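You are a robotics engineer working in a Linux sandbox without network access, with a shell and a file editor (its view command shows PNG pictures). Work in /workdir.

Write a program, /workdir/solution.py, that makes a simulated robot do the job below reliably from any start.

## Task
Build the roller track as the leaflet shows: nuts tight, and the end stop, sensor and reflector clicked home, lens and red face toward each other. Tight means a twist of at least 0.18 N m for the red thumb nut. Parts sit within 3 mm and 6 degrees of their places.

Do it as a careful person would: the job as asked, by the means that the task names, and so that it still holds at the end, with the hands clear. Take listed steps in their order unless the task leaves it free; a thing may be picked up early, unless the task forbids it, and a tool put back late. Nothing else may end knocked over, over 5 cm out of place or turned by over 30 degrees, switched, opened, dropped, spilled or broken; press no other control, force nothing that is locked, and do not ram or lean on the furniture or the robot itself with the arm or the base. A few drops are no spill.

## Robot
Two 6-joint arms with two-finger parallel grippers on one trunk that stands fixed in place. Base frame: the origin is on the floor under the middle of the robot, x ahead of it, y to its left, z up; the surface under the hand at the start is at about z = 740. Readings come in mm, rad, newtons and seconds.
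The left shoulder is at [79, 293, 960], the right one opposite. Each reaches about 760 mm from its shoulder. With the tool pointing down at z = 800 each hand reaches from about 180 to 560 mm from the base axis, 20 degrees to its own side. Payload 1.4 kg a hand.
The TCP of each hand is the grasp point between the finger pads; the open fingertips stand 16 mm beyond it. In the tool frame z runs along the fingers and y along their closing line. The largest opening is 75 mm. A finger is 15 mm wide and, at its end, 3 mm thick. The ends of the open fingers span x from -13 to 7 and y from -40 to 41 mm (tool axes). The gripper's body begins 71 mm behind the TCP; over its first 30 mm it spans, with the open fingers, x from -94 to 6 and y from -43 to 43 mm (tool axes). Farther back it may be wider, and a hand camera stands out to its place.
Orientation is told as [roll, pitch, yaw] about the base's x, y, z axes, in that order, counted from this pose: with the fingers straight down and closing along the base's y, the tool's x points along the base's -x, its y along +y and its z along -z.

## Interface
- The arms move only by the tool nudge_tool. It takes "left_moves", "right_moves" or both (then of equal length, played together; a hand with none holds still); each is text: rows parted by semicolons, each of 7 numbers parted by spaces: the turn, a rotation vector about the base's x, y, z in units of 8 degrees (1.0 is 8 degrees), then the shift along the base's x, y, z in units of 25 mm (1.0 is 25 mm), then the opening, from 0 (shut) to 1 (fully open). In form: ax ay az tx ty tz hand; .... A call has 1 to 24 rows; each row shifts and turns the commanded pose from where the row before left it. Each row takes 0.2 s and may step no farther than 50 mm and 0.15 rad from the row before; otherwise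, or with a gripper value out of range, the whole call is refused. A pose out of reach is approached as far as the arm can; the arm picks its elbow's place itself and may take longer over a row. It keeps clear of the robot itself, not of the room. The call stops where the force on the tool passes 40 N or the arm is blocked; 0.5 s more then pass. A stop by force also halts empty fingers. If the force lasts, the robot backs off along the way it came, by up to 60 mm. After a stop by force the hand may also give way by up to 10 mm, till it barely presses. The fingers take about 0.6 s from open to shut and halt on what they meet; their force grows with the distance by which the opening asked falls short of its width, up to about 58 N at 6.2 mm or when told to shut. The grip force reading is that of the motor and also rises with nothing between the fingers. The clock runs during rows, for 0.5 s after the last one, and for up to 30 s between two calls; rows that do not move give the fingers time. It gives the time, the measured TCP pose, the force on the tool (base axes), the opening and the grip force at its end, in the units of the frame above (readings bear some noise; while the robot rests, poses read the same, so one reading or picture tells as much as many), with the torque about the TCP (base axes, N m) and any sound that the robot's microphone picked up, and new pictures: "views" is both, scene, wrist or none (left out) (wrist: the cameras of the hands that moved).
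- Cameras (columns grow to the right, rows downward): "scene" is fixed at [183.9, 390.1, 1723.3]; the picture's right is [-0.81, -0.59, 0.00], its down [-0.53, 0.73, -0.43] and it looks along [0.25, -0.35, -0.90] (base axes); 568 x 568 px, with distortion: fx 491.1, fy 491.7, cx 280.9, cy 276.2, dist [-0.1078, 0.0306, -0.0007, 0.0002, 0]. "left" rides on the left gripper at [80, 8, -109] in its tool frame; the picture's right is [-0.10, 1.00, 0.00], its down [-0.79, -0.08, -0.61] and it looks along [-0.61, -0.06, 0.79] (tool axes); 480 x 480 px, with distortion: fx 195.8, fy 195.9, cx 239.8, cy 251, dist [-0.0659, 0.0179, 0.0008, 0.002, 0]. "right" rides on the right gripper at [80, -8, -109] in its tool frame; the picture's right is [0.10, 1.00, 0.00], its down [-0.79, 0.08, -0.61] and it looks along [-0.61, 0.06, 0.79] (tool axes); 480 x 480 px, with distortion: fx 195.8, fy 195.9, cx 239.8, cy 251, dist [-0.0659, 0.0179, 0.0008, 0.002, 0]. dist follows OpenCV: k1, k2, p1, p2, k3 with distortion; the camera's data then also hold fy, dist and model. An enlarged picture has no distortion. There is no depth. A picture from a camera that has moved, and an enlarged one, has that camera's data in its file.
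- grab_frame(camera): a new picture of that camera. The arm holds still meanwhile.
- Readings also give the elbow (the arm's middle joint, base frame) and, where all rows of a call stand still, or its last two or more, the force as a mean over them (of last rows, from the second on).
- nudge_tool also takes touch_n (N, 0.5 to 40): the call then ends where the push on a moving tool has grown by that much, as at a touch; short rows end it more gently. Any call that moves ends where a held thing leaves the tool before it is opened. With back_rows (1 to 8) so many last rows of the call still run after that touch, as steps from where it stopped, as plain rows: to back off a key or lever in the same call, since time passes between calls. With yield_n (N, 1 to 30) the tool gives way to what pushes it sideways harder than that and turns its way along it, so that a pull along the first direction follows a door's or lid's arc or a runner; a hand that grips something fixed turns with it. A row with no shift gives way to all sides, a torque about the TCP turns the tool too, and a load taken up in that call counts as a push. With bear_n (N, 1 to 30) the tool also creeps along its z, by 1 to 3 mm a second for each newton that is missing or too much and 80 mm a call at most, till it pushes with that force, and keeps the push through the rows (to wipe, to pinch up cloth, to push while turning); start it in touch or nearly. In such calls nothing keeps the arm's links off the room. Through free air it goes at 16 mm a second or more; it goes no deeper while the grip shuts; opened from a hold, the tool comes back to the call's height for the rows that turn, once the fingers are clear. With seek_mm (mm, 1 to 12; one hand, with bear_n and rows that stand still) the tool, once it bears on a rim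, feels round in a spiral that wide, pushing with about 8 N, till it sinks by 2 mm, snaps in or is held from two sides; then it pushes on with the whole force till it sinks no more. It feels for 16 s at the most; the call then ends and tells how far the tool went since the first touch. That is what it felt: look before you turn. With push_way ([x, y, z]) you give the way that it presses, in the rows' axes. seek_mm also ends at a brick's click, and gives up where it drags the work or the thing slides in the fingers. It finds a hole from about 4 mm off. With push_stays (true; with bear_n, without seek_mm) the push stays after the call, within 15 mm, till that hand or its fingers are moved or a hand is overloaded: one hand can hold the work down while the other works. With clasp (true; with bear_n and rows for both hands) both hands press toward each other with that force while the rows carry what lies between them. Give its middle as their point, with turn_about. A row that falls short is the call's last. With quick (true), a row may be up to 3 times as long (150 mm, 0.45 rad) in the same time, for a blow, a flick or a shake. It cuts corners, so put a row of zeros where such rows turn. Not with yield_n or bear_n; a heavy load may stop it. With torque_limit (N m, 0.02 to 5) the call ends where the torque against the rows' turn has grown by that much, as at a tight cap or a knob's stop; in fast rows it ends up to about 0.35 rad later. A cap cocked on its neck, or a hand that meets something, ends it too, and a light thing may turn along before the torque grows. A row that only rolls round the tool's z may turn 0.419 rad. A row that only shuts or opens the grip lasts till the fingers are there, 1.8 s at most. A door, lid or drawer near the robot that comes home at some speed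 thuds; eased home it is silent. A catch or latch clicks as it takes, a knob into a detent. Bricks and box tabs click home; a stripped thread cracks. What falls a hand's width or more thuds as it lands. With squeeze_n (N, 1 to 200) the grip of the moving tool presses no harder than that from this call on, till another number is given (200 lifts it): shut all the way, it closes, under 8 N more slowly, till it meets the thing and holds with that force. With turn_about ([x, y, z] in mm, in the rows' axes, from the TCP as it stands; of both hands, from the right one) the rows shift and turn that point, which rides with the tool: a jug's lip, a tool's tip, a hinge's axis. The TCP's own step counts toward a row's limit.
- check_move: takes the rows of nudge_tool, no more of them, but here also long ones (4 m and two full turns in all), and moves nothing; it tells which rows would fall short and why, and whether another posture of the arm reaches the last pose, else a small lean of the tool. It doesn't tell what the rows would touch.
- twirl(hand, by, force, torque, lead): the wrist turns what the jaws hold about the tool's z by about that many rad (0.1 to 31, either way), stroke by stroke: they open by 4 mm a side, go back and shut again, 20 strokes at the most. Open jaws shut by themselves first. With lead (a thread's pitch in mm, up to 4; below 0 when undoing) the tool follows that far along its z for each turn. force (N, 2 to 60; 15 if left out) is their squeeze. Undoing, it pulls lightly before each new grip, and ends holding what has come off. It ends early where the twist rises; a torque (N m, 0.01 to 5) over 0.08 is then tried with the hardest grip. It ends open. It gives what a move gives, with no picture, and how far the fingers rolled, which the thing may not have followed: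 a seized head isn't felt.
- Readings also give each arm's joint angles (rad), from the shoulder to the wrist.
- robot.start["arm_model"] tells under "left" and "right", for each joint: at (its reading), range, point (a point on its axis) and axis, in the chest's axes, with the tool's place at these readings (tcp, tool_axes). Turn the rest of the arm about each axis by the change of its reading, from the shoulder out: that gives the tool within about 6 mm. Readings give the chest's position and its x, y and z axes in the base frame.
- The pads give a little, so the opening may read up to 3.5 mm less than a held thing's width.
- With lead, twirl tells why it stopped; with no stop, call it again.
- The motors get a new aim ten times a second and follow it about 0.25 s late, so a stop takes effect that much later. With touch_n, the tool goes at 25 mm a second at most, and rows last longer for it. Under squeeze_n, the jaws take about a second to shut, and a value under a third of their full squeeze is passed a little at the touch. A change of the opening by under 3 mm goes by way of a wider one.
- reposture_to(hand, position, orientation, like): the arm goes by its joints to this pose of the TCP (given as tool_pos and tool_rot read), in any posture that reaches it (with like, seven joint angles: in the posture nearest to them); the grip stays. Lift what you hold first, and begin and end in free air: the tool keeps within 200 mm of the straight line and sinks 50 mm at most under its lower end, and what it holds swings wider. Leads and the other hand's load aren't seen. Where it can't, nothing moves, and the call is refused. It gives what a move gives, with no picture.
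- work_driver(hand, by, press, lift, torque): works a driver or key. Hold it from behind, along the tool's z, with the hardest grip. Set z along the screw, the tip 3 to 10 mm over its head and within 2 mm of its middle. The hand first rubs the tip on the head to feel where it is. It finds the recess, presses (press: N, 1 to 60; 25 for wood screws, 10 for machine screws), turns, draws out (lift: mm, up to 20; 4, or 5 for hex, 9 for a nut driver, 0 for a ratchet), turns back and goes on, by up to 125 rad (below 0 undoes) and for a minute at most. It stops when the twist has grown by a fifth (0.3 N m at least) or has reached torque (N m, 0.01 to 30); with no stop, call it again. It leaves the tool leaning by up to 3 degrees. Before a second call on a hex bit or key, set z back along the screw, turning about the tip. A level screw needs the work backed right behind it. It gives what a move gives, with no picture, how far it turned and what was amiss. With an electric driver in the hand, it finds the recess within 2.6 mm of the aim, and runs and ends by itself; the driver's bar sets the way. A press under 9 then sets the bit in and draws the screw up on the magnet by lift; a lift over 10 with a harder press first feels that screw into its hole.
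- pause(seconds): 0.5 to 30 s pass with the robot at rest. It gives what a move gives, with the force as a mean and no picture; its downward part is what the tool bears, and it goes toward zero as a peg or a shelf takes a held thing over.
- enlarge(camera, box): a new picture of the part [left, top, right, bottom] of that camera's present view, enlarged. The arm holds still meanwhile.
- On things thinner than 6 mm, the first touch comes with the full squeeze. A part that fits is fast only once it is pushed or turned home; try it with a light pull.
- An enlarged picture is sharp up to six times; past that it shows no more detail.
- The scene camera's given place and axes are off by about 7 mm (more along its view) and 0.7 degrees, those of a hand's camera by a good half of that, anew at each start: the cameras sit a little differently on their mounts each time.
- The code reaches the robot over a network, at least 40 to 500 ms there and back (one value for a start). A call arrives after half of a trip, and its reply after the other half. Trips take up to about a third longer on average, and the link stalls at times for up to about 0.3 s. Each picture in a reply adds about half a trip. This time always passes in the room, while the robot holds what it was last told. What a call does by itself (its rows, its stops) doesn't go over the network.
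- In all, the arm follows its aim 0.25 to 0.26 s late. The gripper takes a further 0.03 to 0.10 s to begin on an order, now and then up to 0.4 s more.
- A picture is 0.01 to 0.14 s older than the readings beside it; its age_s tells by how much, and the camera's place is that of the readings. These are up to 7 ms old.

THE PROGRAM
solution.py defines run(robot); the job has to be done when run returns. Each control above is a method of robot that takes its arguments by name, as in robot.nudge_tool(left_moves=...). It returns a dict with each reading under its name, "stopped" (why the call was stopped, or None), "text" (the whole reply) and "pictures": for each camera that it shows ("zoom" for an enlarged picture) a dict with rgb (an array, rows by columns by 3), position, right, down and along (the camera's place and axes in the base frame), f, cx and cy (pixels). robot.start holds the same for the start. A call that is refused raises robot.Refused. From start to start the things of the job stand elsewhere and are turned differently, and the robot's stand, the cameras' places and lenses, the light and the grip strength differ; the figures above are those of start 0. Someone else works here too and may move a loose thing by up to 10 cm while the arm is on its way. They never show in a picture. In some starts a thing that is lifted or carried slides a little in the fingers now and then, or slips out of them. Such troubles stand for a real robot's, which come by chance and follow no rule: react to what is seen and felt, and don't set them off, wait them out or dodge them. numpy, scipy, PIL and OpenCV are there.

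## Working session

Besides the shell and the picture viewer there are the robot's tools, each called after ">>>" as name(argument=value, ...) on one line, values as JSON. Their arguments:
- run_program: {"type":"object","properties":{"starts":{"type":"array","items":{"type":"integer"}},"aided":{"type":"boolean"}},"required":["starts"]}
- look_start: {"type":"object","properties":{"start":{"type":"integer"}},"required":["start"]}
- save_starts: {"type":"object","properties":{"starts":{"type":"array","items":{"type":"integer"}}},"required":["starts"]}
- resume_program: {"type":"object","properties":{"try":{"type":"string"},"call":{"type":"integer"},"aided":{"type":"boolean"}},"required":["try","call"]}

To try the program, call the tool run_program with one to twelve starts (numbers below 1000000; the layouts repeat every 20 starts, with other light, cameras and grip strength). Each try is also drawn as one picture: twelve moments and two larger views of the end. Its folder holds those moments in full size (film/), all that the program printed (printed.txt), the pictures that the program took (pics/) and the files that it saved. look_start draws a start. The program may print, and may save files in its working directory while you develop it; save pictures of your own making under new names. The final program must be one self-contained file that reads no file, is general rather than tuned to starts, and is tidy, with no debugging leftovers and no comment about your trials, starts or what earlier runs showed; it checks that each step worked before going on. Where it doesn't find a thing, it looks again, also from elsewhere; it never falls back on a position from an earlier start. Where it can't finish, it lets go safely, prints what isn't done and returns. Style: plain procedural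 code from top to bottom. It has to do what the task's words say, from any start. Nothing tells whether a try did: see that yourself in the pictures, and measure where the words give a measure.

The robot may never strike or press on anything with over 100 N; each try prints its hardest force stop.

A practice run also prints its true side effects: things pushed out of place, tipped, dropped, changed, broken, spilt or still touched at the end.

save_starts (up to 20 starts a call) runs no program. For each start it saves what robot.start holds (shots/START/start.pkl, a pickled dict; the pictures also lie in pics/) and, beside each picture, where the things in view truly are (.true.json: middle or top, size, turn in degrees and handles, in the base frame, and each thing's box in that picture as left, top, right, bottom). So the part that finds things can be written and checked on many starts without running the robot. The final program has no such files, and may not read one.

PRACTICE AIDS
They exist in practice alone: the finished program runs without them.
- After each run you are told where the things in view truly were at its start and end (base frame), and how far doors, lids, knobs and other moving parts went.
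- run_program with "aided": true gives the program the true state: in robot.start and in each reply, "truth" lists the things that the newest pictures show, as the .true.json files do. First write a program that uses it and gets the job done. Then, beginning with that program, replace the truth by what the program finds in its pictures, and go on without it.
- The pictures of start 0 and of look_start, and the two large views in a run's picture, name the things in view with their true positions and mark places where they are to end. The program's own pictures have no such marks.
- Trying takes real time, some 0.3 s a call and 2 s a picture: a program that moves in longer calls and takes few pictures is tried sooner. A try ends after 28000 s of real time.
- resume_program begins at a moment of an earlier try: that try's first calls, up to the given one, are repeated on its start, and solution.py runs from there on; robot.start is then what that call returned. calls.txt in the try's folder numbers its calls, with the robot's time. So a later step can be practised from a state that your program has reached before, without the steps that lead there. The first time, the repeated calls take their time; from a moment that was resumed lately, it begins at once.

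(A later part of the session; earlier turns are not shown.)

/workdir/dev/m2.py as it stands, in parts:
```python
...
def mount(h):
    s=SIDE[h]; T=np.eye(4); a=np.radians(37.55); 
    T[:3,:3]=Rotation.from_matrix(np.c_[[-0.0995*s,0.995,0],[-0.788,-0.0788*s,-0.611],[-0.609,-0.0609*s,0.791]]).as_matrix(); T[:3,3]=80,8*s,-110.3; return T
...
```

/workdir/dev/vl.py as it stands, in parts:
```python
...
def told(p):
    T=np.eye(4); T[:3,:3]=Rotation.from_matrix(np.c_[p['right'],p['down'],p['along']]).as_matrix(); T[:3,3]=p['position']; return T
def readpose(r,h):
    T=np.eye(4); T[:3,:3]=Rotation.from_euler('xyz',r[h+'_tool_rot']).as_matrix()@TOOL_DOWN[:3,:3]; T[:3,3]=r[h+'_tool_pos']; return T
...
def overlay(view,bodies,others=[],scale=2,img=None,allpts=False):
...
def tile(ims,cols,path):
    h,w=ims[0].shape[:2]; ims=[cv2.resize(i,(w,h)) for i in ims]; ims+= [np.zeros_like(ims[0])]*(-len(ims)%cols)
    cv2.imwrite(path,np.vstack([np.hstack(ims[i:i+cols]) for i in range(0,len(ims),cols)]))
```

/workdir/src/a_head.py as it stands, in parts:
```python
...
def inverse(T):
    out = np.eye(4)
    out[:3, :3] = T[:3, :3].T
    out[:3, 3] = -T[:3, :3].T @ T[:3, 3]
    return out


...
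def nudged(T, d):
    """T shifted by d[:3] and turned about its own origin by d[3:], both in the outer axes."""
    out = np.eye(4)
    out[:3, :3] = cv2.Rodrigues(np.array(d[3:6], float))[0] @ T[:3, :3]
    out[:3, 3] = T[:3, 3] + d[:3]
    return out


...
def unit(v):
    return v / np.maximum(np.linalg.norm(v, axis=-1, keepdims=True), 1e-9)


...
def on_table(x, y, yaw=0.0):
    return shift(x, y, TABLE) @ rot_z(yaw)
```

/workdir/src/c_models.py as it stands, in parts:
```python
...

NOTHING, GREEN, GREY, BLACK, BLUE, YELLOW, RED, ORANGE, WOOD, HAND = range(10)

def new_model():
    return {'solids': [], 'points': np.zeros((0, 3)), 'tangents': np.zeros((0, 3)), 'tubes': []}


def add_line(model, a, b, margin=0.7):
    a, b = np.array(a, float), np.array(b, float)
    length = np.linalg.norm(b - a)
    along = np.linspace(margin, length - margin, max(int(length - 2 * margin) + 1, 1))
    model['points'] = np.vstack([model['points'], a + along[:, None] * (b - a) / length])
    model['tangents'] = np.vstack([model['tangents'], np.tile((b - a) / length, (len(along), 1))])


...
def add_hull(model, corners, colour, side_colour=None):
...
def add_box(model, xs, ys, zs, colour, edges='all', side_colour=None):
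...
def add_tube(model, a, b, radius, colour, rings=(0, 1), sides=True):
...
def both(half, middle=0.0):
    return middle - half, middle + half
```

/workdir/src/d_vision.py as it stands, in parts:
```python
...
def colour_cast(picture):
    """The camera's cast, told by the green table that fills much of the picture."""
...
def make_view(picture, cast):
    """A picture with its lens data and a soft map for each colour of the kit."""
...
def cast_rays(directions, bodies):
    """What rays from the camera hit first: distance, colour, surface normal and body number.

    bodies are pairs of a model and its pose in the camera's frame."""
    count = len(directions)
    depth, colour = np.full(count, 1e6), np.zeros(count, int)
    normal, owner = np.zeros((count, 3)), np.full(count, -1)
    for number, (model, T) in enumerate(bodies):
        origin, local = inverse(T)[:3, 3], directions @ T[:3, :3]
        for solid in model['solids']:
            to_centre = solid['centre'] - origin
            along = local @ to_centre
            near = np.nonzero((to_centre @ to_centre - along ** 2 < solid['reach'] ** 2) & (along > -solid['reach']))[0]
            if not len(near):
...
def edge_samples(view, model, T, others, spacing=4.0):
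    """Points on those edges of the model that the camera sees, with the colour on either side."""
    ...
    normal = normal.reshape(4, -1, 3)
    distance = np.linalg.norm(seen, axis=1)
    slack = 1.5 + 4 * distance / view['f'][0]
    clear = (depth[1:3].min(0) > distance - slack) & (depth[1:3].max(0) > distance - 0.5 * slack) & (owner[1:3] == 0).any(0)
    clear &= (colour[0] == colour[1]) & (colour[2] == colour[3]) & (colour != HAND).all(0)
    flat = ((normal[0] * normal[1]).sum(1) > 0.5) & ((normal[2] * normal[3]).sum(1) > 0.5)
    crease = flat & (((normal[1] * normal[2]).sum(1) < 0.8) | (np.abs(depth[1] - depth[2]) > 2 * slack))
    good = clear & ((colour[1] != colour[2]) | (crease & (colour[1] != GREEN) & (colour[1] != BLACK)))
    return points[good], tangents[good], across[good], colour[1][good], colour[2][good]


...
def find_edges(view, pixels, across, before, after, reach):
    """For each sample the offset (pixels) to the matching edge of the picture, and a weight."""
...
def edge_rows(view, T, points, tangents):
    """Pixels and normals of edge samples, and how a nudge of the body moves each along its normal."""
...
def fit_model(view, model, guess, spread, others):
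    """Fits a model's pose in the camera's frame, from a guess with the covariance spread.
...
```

View /workdir/tmp/a.png

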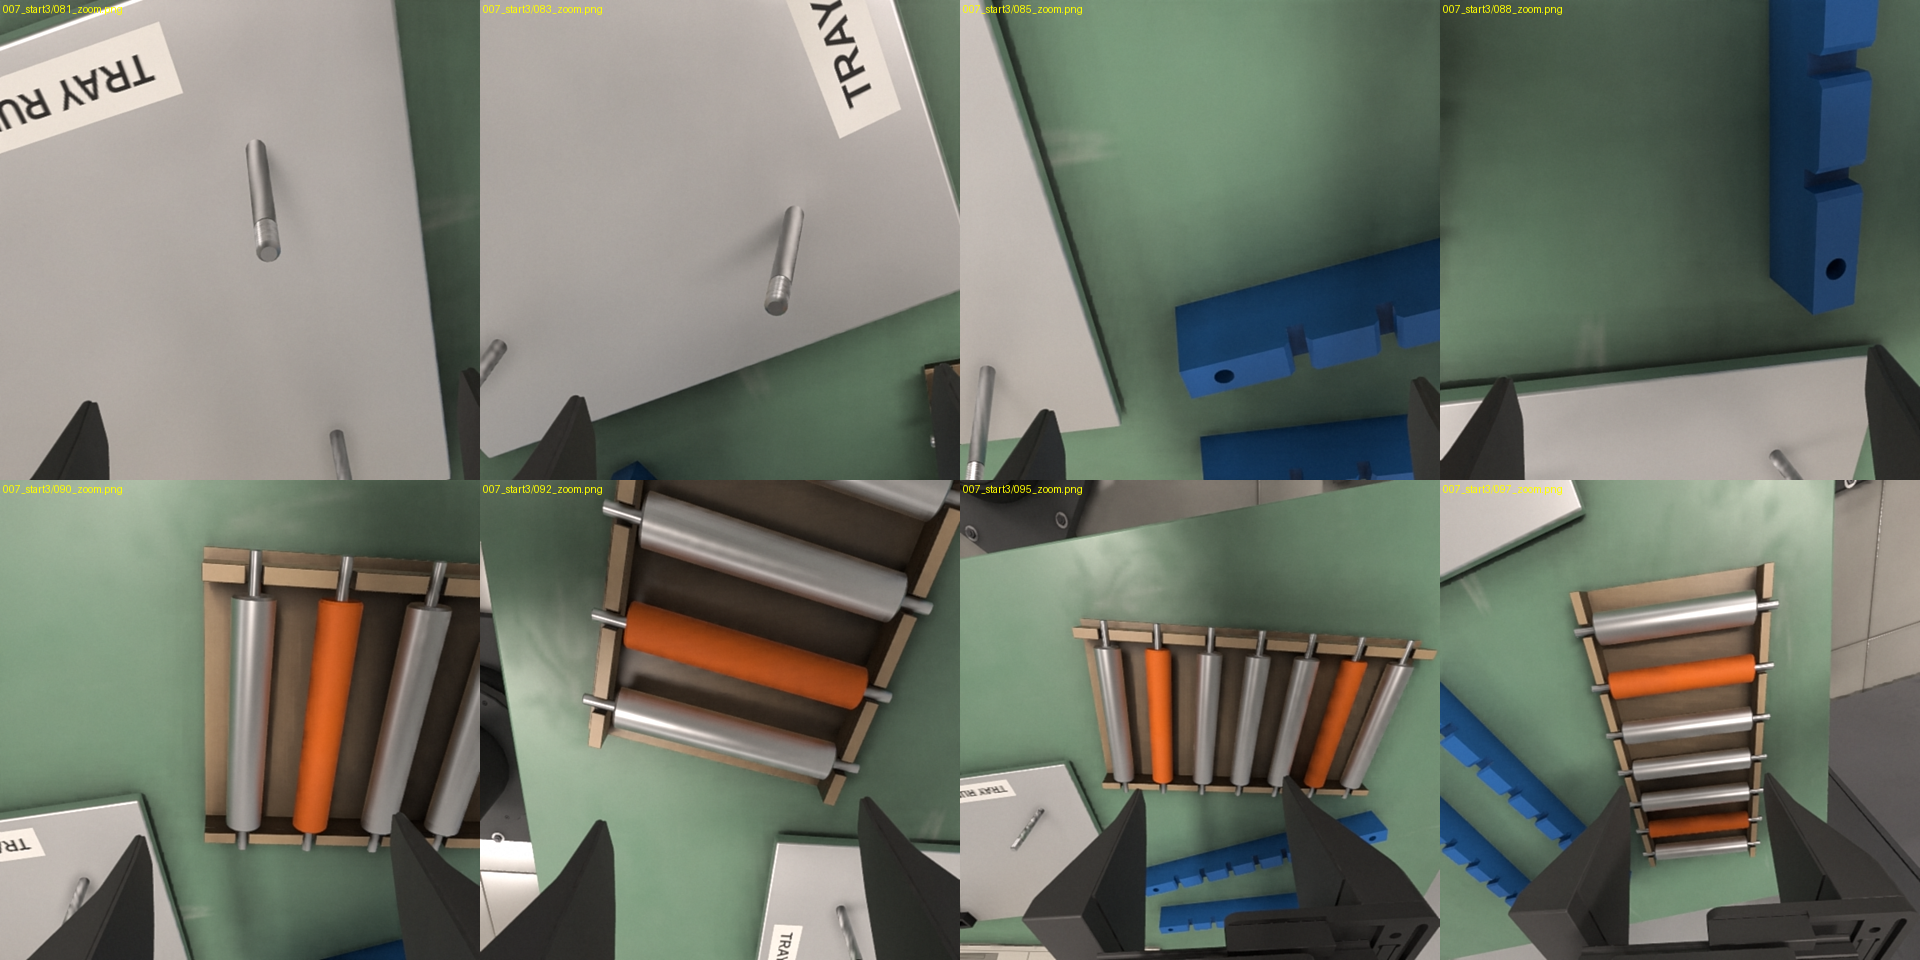

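View /workdir/tmp/b.png

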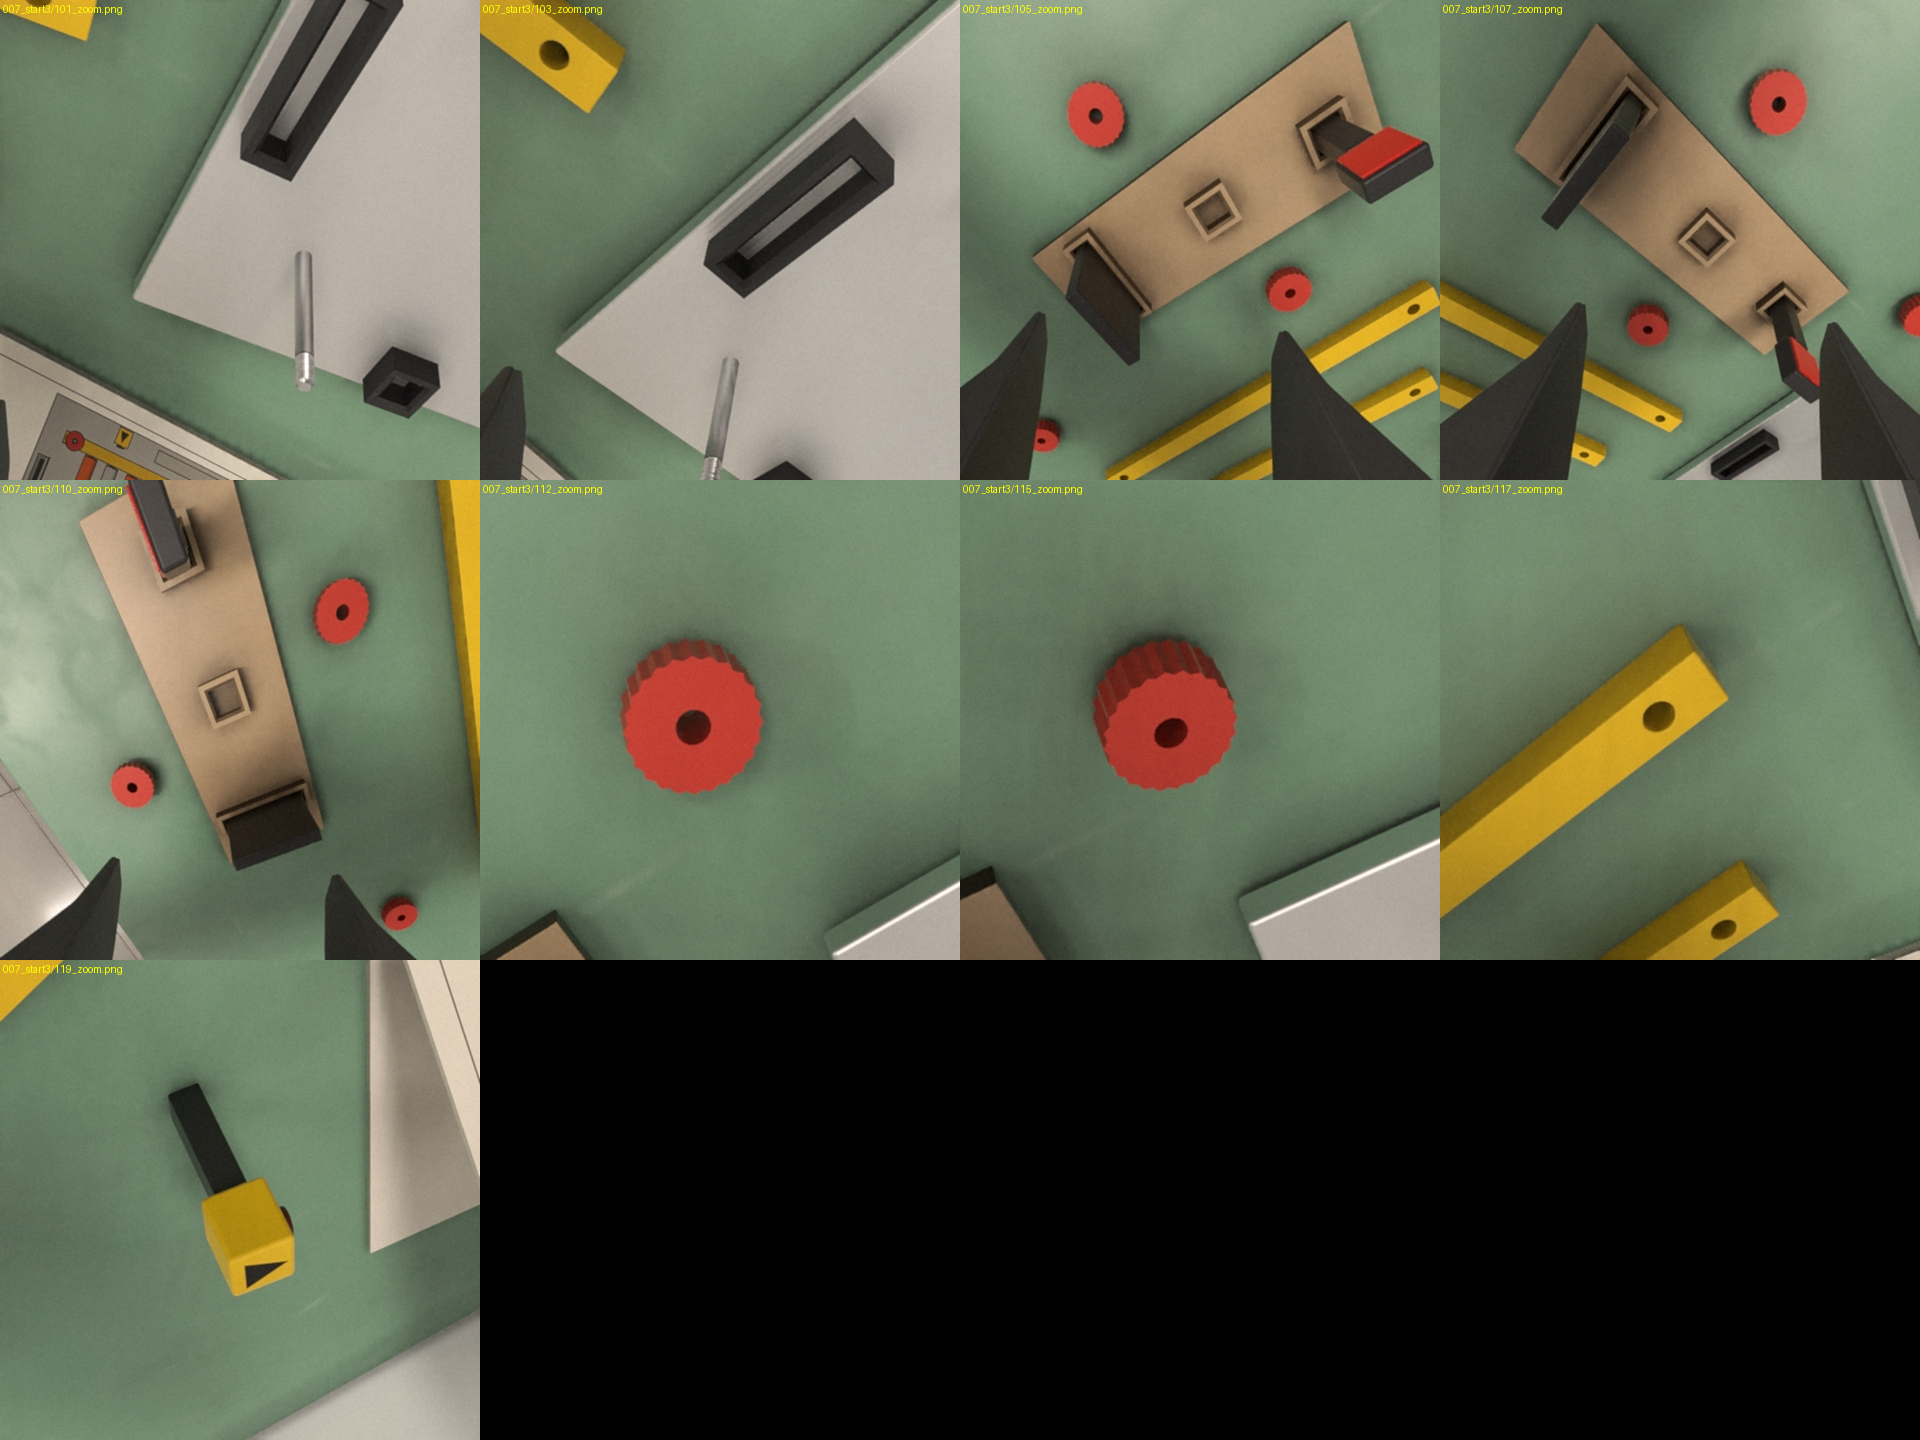

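```bash
cd /workdir; python3 - <<'E'
import re
s=open('src/c_models.py').read()
s=s.replace("NOTHING, GREEN, GREY, BLACK, BLUE, YELLOW, RED, ORANGE, WOOD, HAND = range(10)","MARK, GREEN, GREY, BLACK, BLUE, YELLOW, RED, ORANGE, WOOD, NOTHING, HAND = range(11)")
open('src/c_models.py','w').write(s)
s=open('src/d_vision.py').read()
s=s.replace("depth, colour = np.full(count, 1e6), np.zeros(count, int)","depth, colour = np.full(count, 1e6), np.full(count, NOTHING)")
s=s.replace("""    return points[good], tangents[good], across[good], colour[1][good], colour[2][good]
""","""    colour = np.where((colour[1:3] == MARK).any(0), MARK, colour[1:3])
    return points[good], tangents[good], across[good], colour[0][good], colour[1][good]
""")
open('src/d_vision.py','w').write(s)
E
cat > dev/parts.py <<'E'
from vl import *
from m2 import mount
def table_model():
    m=new_model(); add_box(m,(250,1500),(-1500,1500),(700,740),GREEN,edges=None); return m
def add_socket(m,x,y,hx,hy,z0,z1,colour):
    add_box(m,both(hx,x),both(hy,y),(z0,z1),colour)
def plate_model(hx=169,hy=107,top=10,sx=125,sy=62.5,sr=3,st=70,kx=68,ky=94,kh=10,kz=22,lx=157,lhx=8.5,lhy=29,lz=22,l0=-108,l1=12,l2=-100,l3=-83):
    m=new_model()
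    add_box(m,both(hx),both(hy),(0,top),GREY,edges='top',side_colour=GREEN)
    for x in (-sx,sx):
        for y in (-sy,sy):
            add_tube(m,(x,y,top),(x,y,st-1),sr,GREY,rings=(0,1))
    for y in (-ky,ky): add_box(m,both(kh,kx),both(kh,y),(top,kz),BLACK)
    add_box(m,both(lhx,lx),both(lhy),(top,lz),BLACK)
    add_box(m,(l0,l1),(l2,l3),(top,top+0.1),MARK,edges='top')
    return m
def rail_model(hl=140,hw=8,H=34,pitch=32,nw=3,nb=26,cw=2,cd=2,hx=125,hr=3.5):
    m=new_model()
    add_hull(m,[(x,y,z) for x in both(hl) for y in both(hw) for z in (0,nb)],BLUE)
    xs=[(k-3)*pitch for k in range(7)]
    for k in range(8):
        prof=[(-hl,0),(-hl,H)] if k==0 else [(xs[k-1]+nw,nb),(xs[k-1]+nw,H-cd),(xs[k-1]+nw+cw,H)]
        prof+=[(hl,H),(hl,0)] if k==7 else [(xs[k]-nw-cw,H),(xs[k]-nw,H-cd),(xs[k]-nw,nb)]
        add_hull(m,[(x,y,z) for x,z in prof for y in both(hw)],BLUE)
        if k<7: prof.append((xs[k]+nw,nb))
        for a,b in zip(prof,prof[1:]):
            for y in both(hw): add_line(m,(a[0],y,a[1]),(b[0],y,b[1]))
        for x,z in prof[:-1] if k<7 else prof: add_line(m,(x,-hw,z),(x,hw,z))
    for y in both(hw): add_line(m,(-hl,y,0),(hl,y,0))
    for x in both(hx): add_tube(m,(x,0,H-1),(x,0,H+.05),hr,MARK,rings=(1,),sides=False)
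    return m
def strip_model(hl=140,hw=8,H=12,hx=125,hr=3.5):
    m=new_model(); add_box(m,both(hl),both(hw),(0,H),YELLOW)
    for x in both(hx): add_tube(m,(x,0,H-1),(x,0,H+.05),hr,MARK,rings=(1,),sides=False)
    return m
def roller_model(colour=GREY,hb=50,r=9,hp=67,pr=2.5):
    m=new_model(); add_tube(m,(-hb,0,0),(hb,0,0),r,colour)
    for s in (-1,1): add_tube(m,(s*hb,0,0),(s*hp,0,0),pr,GREY,rings=(1,))
    return m
def nut_model(r=12.6,z0=3,z1=15,hr=3):
    m=new_model(); add_tube(m,(0,0,z0),(0,0,z1),r,RED); add_tube(m,(0,0,z1-1),(0,0,z1+.05),hr,MARK,rings=(1,),sides=False)
    return m
def rough_hand(opening):
    m=new_model()
    for s in (-1,1):
        w=opening/2
        add_hull(m,[(x,s*(w+t),z) for x,t,z in [(6,-3,20),(6,7,20),(-17,-3,20),(-17,7,20),(11,-3,0),(11,9,0),(11,-3,-71),(11,30,-71),(-94,-3,-71),(-94,30,-71),(11,18,-30)]],HAND)
    add_box(m,(-100,14),(-75,75),(-110,-66),HAND,edges=None)
    return m
TABLE_M=table_model()
E
cat > dev/t1.py <<'E'
from parts import *
import time
L=pickle.load(open('../runs/007_start3/log.pkl','rb'))
P=on_table(585,70,-90); pm=plate_model()
ims=[]
for i in (1,5,9,14,30,36):
    r=L[i]; h=r['cmd'][0]; p=r['pictures'][h]; t=time.time()
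    v=make_view(p,colour_cast(p)); C=readpose(r,h)@mount(h); t1=time.time()
    oth=[(rough_hand(75),inverse(mount(h))),(TABLE_M,inverse(C))]
    g=inverse(C)@P
    # spread: camera rotation 2.5deg + 6mm
    A=np.eye(6); t_=g[:3,3]; A[:3,3:]=-np.array([[0,-t_[2],t_[1]],[t_[2],0,-t_[0]],[-t_[1],t_[0],0]])
    S=A@np.diag([6,6,6,.04,.04,.04])**2@A.T
    T,H,sh,n=fit_model(v,pm,g,S,oth)
    print(i,h,'%.2f %.2f'%(t1-t,time.time()-t1),sh,n,gap(P@inverse(T),C)*[1,1,1,57.3,57.3,57.3],np.sqrt(np.diag(np.linalg.inv(H+1e-9*np.eye(6))))*[1,1,1,57.3,57.3,57.3])
    ims.append(overlay(v,[(pm,T)],oth,scale=1.4))
tile(ims,3,'../tmp/a.png')
E
cd dev; python3 t1.py
```

```text
1 left 0.03 0.06 0.8155339805825242 206 [-5.06 -7.18  0.84  2.16 -1.09  0.57] [0.13 0.21 0.18 0.14 0.1  0.07]
5 left 0.03 0.05 0.8936170212765957 188 [-1.2  -7.64 -1.46  2.1  -1.05  0.32] [0.32 0.16 0.28 0.12 0.2  0.13]
9 left 0.02 0.05 0.8815165876777251 211 [-0.54 -8.05 -1.02  2.27 -0.34 -0.27] [0.16 0.17 0.29 0.15 0.13 0.08]
14 left 0.02 0.04 0.9130434782608695 138 [ 0.44 -6.84 -1.12  2.23 -0.52 -0.12] [0.23 0.21 0.7  0.18 0.27 0.11]
30 right 0.01 0.05 0.8693467336683417 199 [ -9.11  -6.6  -13.78   0.79  -3.87   1.88] [0.12 0.24 0.51 0.2  0.11 0.07]
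36 right 0.01 0.04 0.7861271676300579 173 [-1.85  8.28 -2.79  0.52 -1.32  1.06] [0.17 0.52 0.71 0.18 0.18 0.19]
```

View /workdir/tmp/a.png

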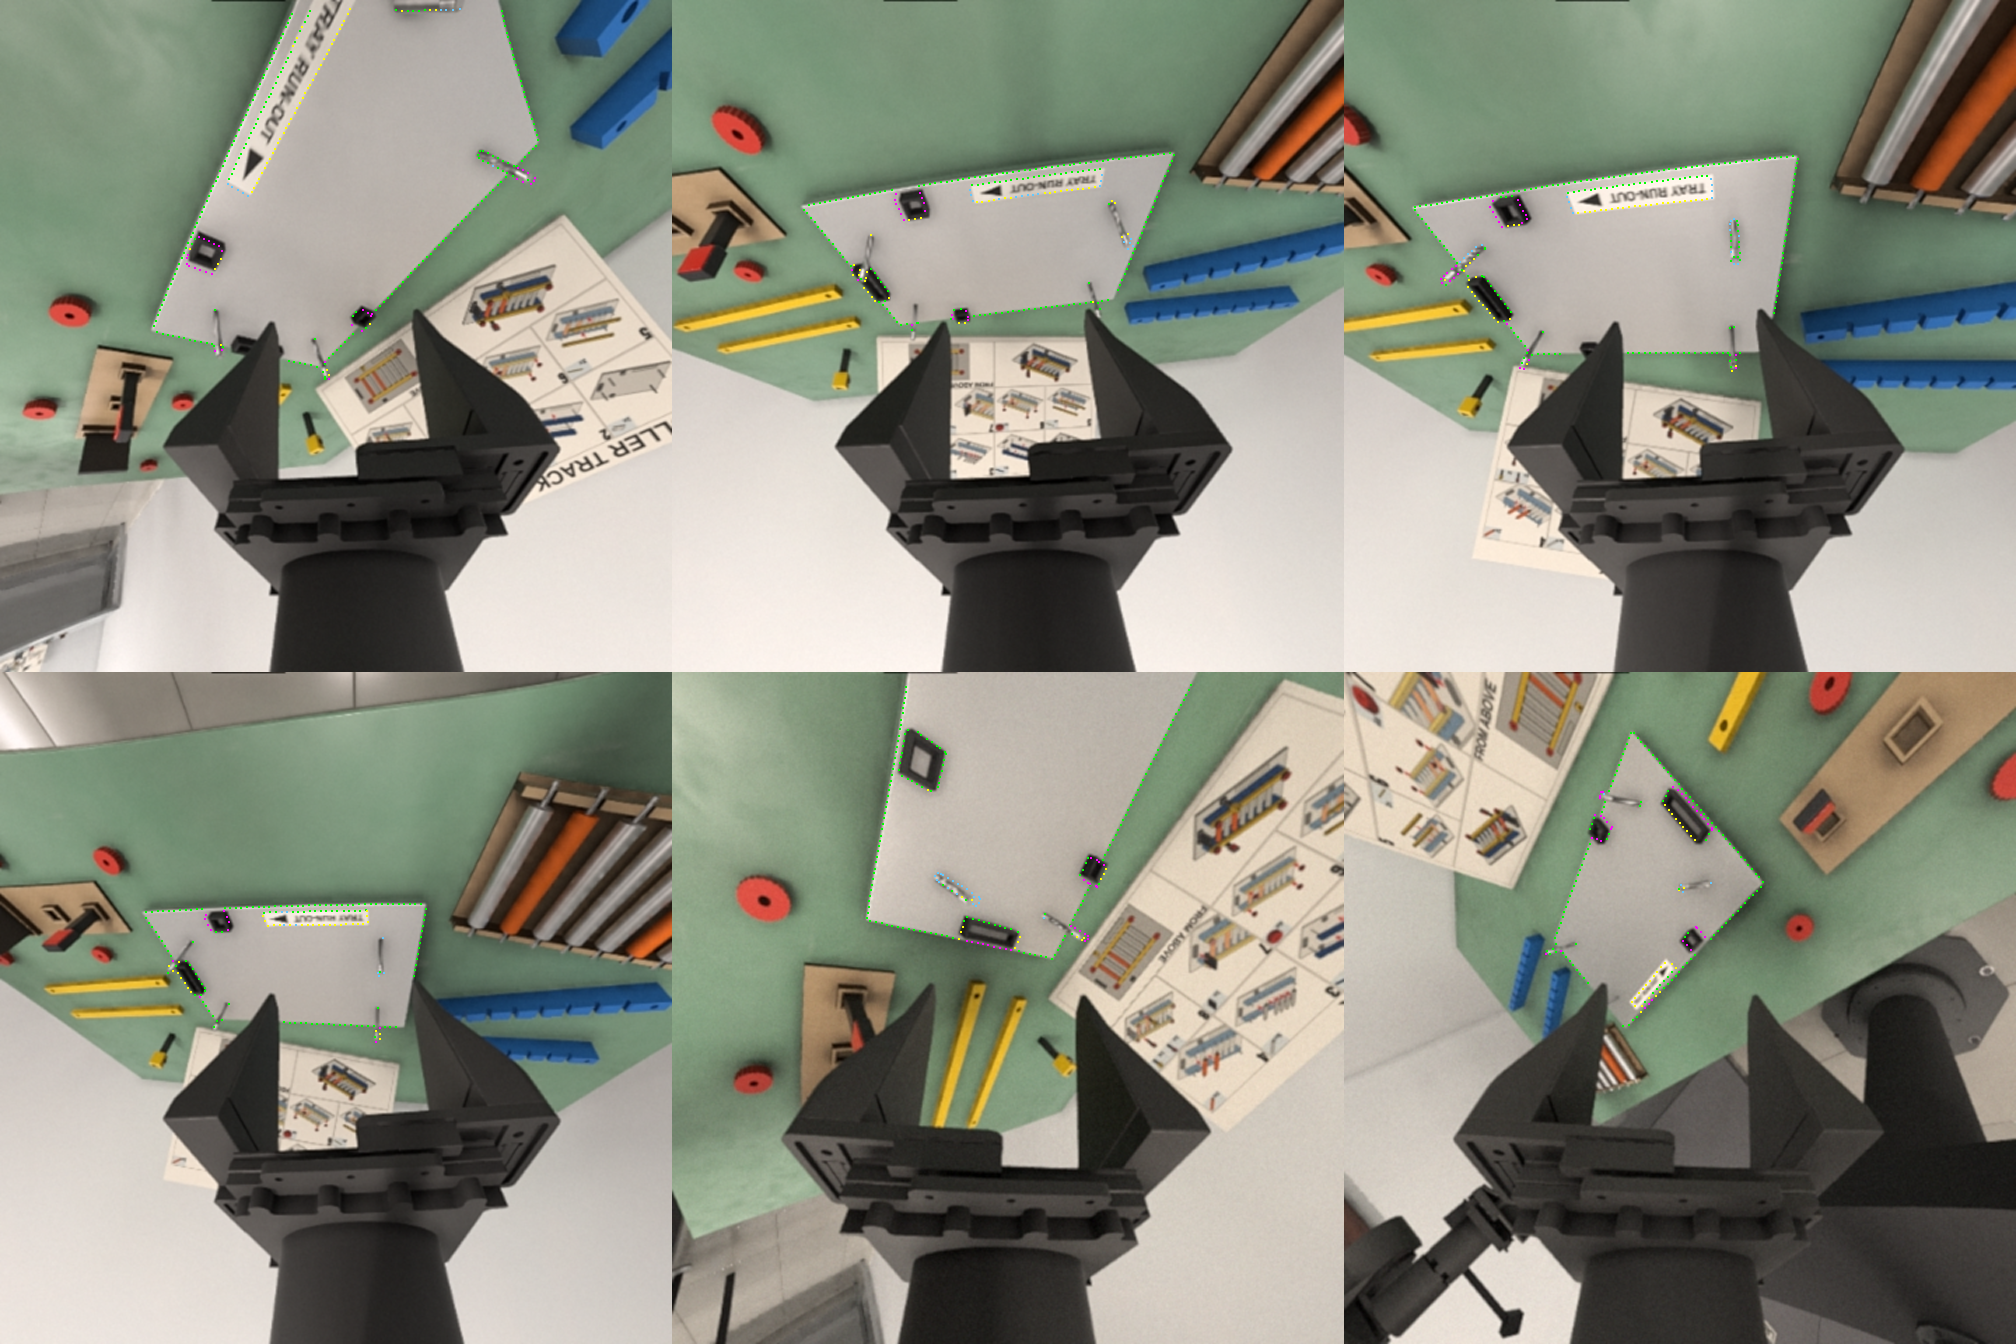

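```bash
cd /workdir; cat runs/008_start3/printed.txt | cut -c1-260; grep -h -o '"name": "\(track base\|parts holder\|roller cradle\|yellow sensor\|red reflector\)"[^}]*' -r shots runs --include=*.json | cut -c1-220 | sort | awk 'NR%4==1' | head -30
```

```text
{'name': 'notched rail', 'centre': [732.0, 413.0, 757.0], 'size': [280.0, 16.0, 34.0], 'yaw': -91.0, 'tilt': 0, 'foot_top_z': [740.0, 774.0]}
{'name': 'guide strip', 'centre': [689.0, -302.0, 746.0], 'size': [280.0, 16.0, 12.0], 'yaw': -84.0, 'tilt': 0, 'foot_top_z': [740.0, 752.0]}
{'name': 'steel roller', 'centre': [457.0, 373.0, 760.0], 'size': [18.0, 18.0, 134.0], 'yaw': -101.0, 'tilt': 90, 'foot_top_z': [750.0, 771.0]}
{'name': 'orange roller', 'centre': [477.0, 478.0, 760.0], 'size': [18.0, 18.0, 134.0], 'yaw': -101.0, 'tilt': 90, 'foot_top_z': [750.0, 771.0]}
{'name': 'red thumb nut', 'centre': [543.0, -221.0, 747.0], 'size': [26.0, 26.0, 15.0], 'yaw': -170.0, 'tilt': 0, 'foot_top_z': [740.0, 755.0]}
{'name': 'end stop', 'centre': [475.0, -305.0, 776.0], 'size': [8.0, 50.0, 60.0], 'yaw': -90.0, 'tilt': 0, 'foot_top_z': [746.0, 806.0]}
[496.1, 250.2, 901.9] [496.6, -100.1, 902.5] [-6.4, 1.3, -0.4] [-6.7, -3.7, -1.5] 75.0 75.0 
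[516.9, 195.6, 853.2] [518.0, -60.6, 853.6] [-6.2, 1.3, -0.9] [-6.4, -3.8, 0.0] 45.0 45.0 
[525.8, 194.2, 782.9] [524.5, -56.8, 783.2] [0.3, 0.7, 1.7] [1.1, 0.3, 0.8] 45.0 45.0 
[525.8, 194.6, 783.0] [524.4, -57.5, 781.4] [0.2, 1.0, 3.0] [-0.8, -0.3, 1.1] 5.8 5.8 
[520.2, 193.6, 783.7] [519.3, -56.2, 781.0] [12.3, -0.8, -4.9] [10.1, 5.8, -1.3] 5.6 5.8 
[494.1, 190.2, 783.3] [497.7, -59.9, 780.3] [7.6, -0.7, -2.3] [9.8, 2.9, -3.9] 5.6 5.8 
[463.0, 189.3, 783.2] [466.5, -60.9, 780.6] [7.9, -1.7, -3.0] [9.5, 2.5, -3.8] 5.6 5.8 
[434.0, 188.7, 783.0] [437.0, -61.8, 780.8] [7.1, -0.2, -2.3] [10.3, 2.5, -5.5] 5.6 5.8 
[401.1, 187.9, 783.0] [406.4, -62.3, 780.9] [7.8, -0.9, -3.9] [9.9, 1.8, -3.7] 5.6 5.6 
[401.5, 189.7, 783.0] [405.2, -62.1, 781.2] [-3.8, 1.2, -0.4] [-2.8, -3.4, -1.3] 5.8 5.8 
[395.2, 192.4, 781.0] [398.7, -60.0, 781.1] [-3.1, 0.8, 0.3] [-0.5, -0.7, 0.3] 44.8 44.8 
[392.2, 194.4, 893.3] [395.3, -63.1, 891.0] [-1.3, -0.1, -2.9] [-0.3, -1.0, -2.7] 44.8 44.8 
[]
```

```bash
cd /workdir; cat > dev/ba.py <<'E'
from parts import *
from scipy.spatial import cKDTree
import inspect
def cam_spread(g,mm=6,rad=.04):
    A=np.eye(6); t_=g[:3,3]; A[:3,3:]=-np.array([[0,-t_[2],t_[1]],[t_[2],0,-t_[0]],[-t_[1],t_[0],0]])
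    return A@np.diag([mm]*3+[rad]*3)**2@A.T
def allpoints(model,T):
    pts=[model['points']]; eye=inverse(T)[:3,3]
    for a,b,radius in model['tubes']:
        axis,length=unit(b-a),np.linalg.norm(b-a); out=eye-a-((eye-a)@axis)*axis; lean=radius/max(np.linalg.norm(out),radius)
        along=np.arange(0.7,length-0.5)[:,None]
        for sign in (1,-1): pts.append(a+along*axis+radius*(lean*unit(out)+sign*np.sqrt(1-lean**2)*np.cross(axis,unit(out))))
    return np.vstack(pts)
def defaults(f): return {k:v.default for k,v in inspect.signature(f).parameters.items()}
def adjust(build,P,free,obs,reaches=(5,4,3,3,2,2,2),bias=True,prior=None):
    """obs: list of dict(view,T,oth[,S])"""
    P=dict(P); b=0
    for reach in reaches:
        m=build(**P); ms=[build(**{**P,k:P[k]+1e-3}) for k in free]; n=len(free)+1
        H=np.eye(n)/3**2; g=np.zeros(n); parts=[]; rs=[]
        if not bias: H[-1,-1]=1e9
        for o in obs:
            v,T=o['view'],o['T']
            pts,tan,ac,bf,af=edge_samples(v,m,T,o['oth'],3)
            if len(pts)<8: parts.append(None); continue
            px,ac,J=edge_rows(v,T,pts,tan); f,w=find_edges(v,px,ac,bf,af,reach)
            K=np.zeros((len(pts),n))
            for i,mm in enumerate(ms):
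                A=allpoints(mm,T); K[:,i]=((A[cKDTree(A).query(pts)[1]]-pts)@T[:3,:3].T*J[:,:3]).sum(1)/1e-3
            K[np.abs(K)>60]=0
            w=w/.4**2/(1+(f/(.4*reach))**2)**2*.3
            rs.append(f[w>.05])
            Hp=(J*w[:,None]).T@J+np.linalg.inv(o.get('S',cam_spread(T,10,.05))); B=(J*w[:,None]).T@K; gp=J.T@(w*f); Hi=np.linalg.inv(Hp)
            if 'T0' in o: gp=gp+np.linalg.inv(o['S'])@gap(o['T0'],T)
            H+=(K*w[:,None]).T@K-B.T@Hi@B; g+=K.T@(w*f)-B.T@Hi@gp; parts.append((Hi,B,gp))
        d=np.linalg.solve(H,g)
        for k,x in zip(free,d): P[k]+=x
        for o,p in zip(obs,parts):
            if p: o['T']=nudged(o['T'],p[0]@(p[2]-p[1]@d))
    sd=np.sqrt(np.diag(np.linalg.inv(H)))
    print('rms %.2f n %d'%(np.sqrt(np.mean(np.concatenate(rs)**2)),len(np.concatenate(rs))),' '.join('%s=%.2f(%.2f)'%(k,P[k],s) for k,s in zip(free,sd)))
    return P
def cam_of(r,h,key):
    C=readpose(r,h)@mount(h)
    if key=='zoom': C=C@inverse(told(r['pictures'][h]))@told(r['pictures']['zoom'])
    return C
E
cat > dev/t2.py <<'E'
from ba import *
obs=[]; pm=plate_model()
for s,P in ((3,on_table(585,70,-90)),):
    L=pickle.load(open(f'../runs/007_start{s}/log.pkl','rb'))
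    for i,r in enumerate(L[1:],1):
        h=r['cmd'][0]; p=r['pictures'][h]; cast=colour_cast(p)
        v=make_view(p,cast); C=cam_of(r,h,h)
        oth=[(rough_hand(75),inverse(mount(h))),(TABLE_M,inverse(C))]; g=inverse(C)@P
        T,H,sh,n=fit_model(v,pm,g,cam_spread(g),oth)
        if sh>.6 and n>100:
            obs.append(dict(view=v,T=T,oth=oth,i=i))
            if 'zoom' in r['pictures']:
                Z=inverse(told(r['pictures']['zoom']))@told(p); v=make_view(r['pictures']['zoom'],cast); oth=[(m,Z@X) for m,X in oth]
                T2,H,sh,n=fit_model(v,pm,Z@T,cam_spread(Z@T,1,.003),oth); print(i,sh,n,gap(Z,np.eye(4)))
                if n>30: obs.append(dict(view=v,T=T2,oth=oth,i=-i,T0=Z@T,S=cam_spread(Z@T,1,.003)))
print(len(obs))
D=defaults(plate_model)
D=adjust(plate_model,D,[k for k in D if k not in('sx','top')],obs,reaches=(3,3,3,3,3,3,3,2,2,2))
pm=plate_model(**D)
tile([overlay(o['view'],[(pm,o['T'])],o['oth'],scale=1.4) for o in obs if o['i']<0][:6],3,'../tmp/a.png')
E
cd dev; time python3 t2.py
```

```text
55 1.0 117 [-0.19  0.04  0.04 -0.   -0.    0.  ]
56 1.0 145 [ 0.05 -0.19  0.23 -0.    0.    0.  ]
57 1.0 124 [-0.1  -0.08  0.06  0.   -0.    0.  ]
59 1.0 73 [-0.1   0.01  0.01 -0.   -0.   -0.  ]
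63 0.23958333333333334 192 [ 0.37  2.26 -4.08 -0.   -0.   -0.  ]
64 0.12195121951219512 328 [ 0.08 -0.05 -0.7   0.01  0.    0.  ]
65 0.0 0 [ 0.08 -0.11  0.04  0.    0.   -0.  ]
68 0.9629629629629629 27 [-0.09 -0.02  0.11 -0.   -0.   -0.  ]
70 0.6458333333333334 48 [-0.61 -0.38 -0.44 -0.   -0.   -0.  ]
70
rms 0.31 n 22159 hx=169.34(0.05) hy=107.48(0.04) sy=61.78(0.05) sr=2.59(0.02) st=67.89(0.10) kx=64.00(0.05) ky=93.74(0.05) kh=10.19(0.03) kz=22.02(0.09) lx=155.68(0.05) lhx=8.10(0.03) lhy=29.03(0.07) lz=21.64(0.10) l0=-110.04(0.08) l1=10.23(0.10) l2=-100.70(0.05) l3=-82.55(0.05)
real	0m22.014s
user	0m20.923s
sys	0m1.073s
```

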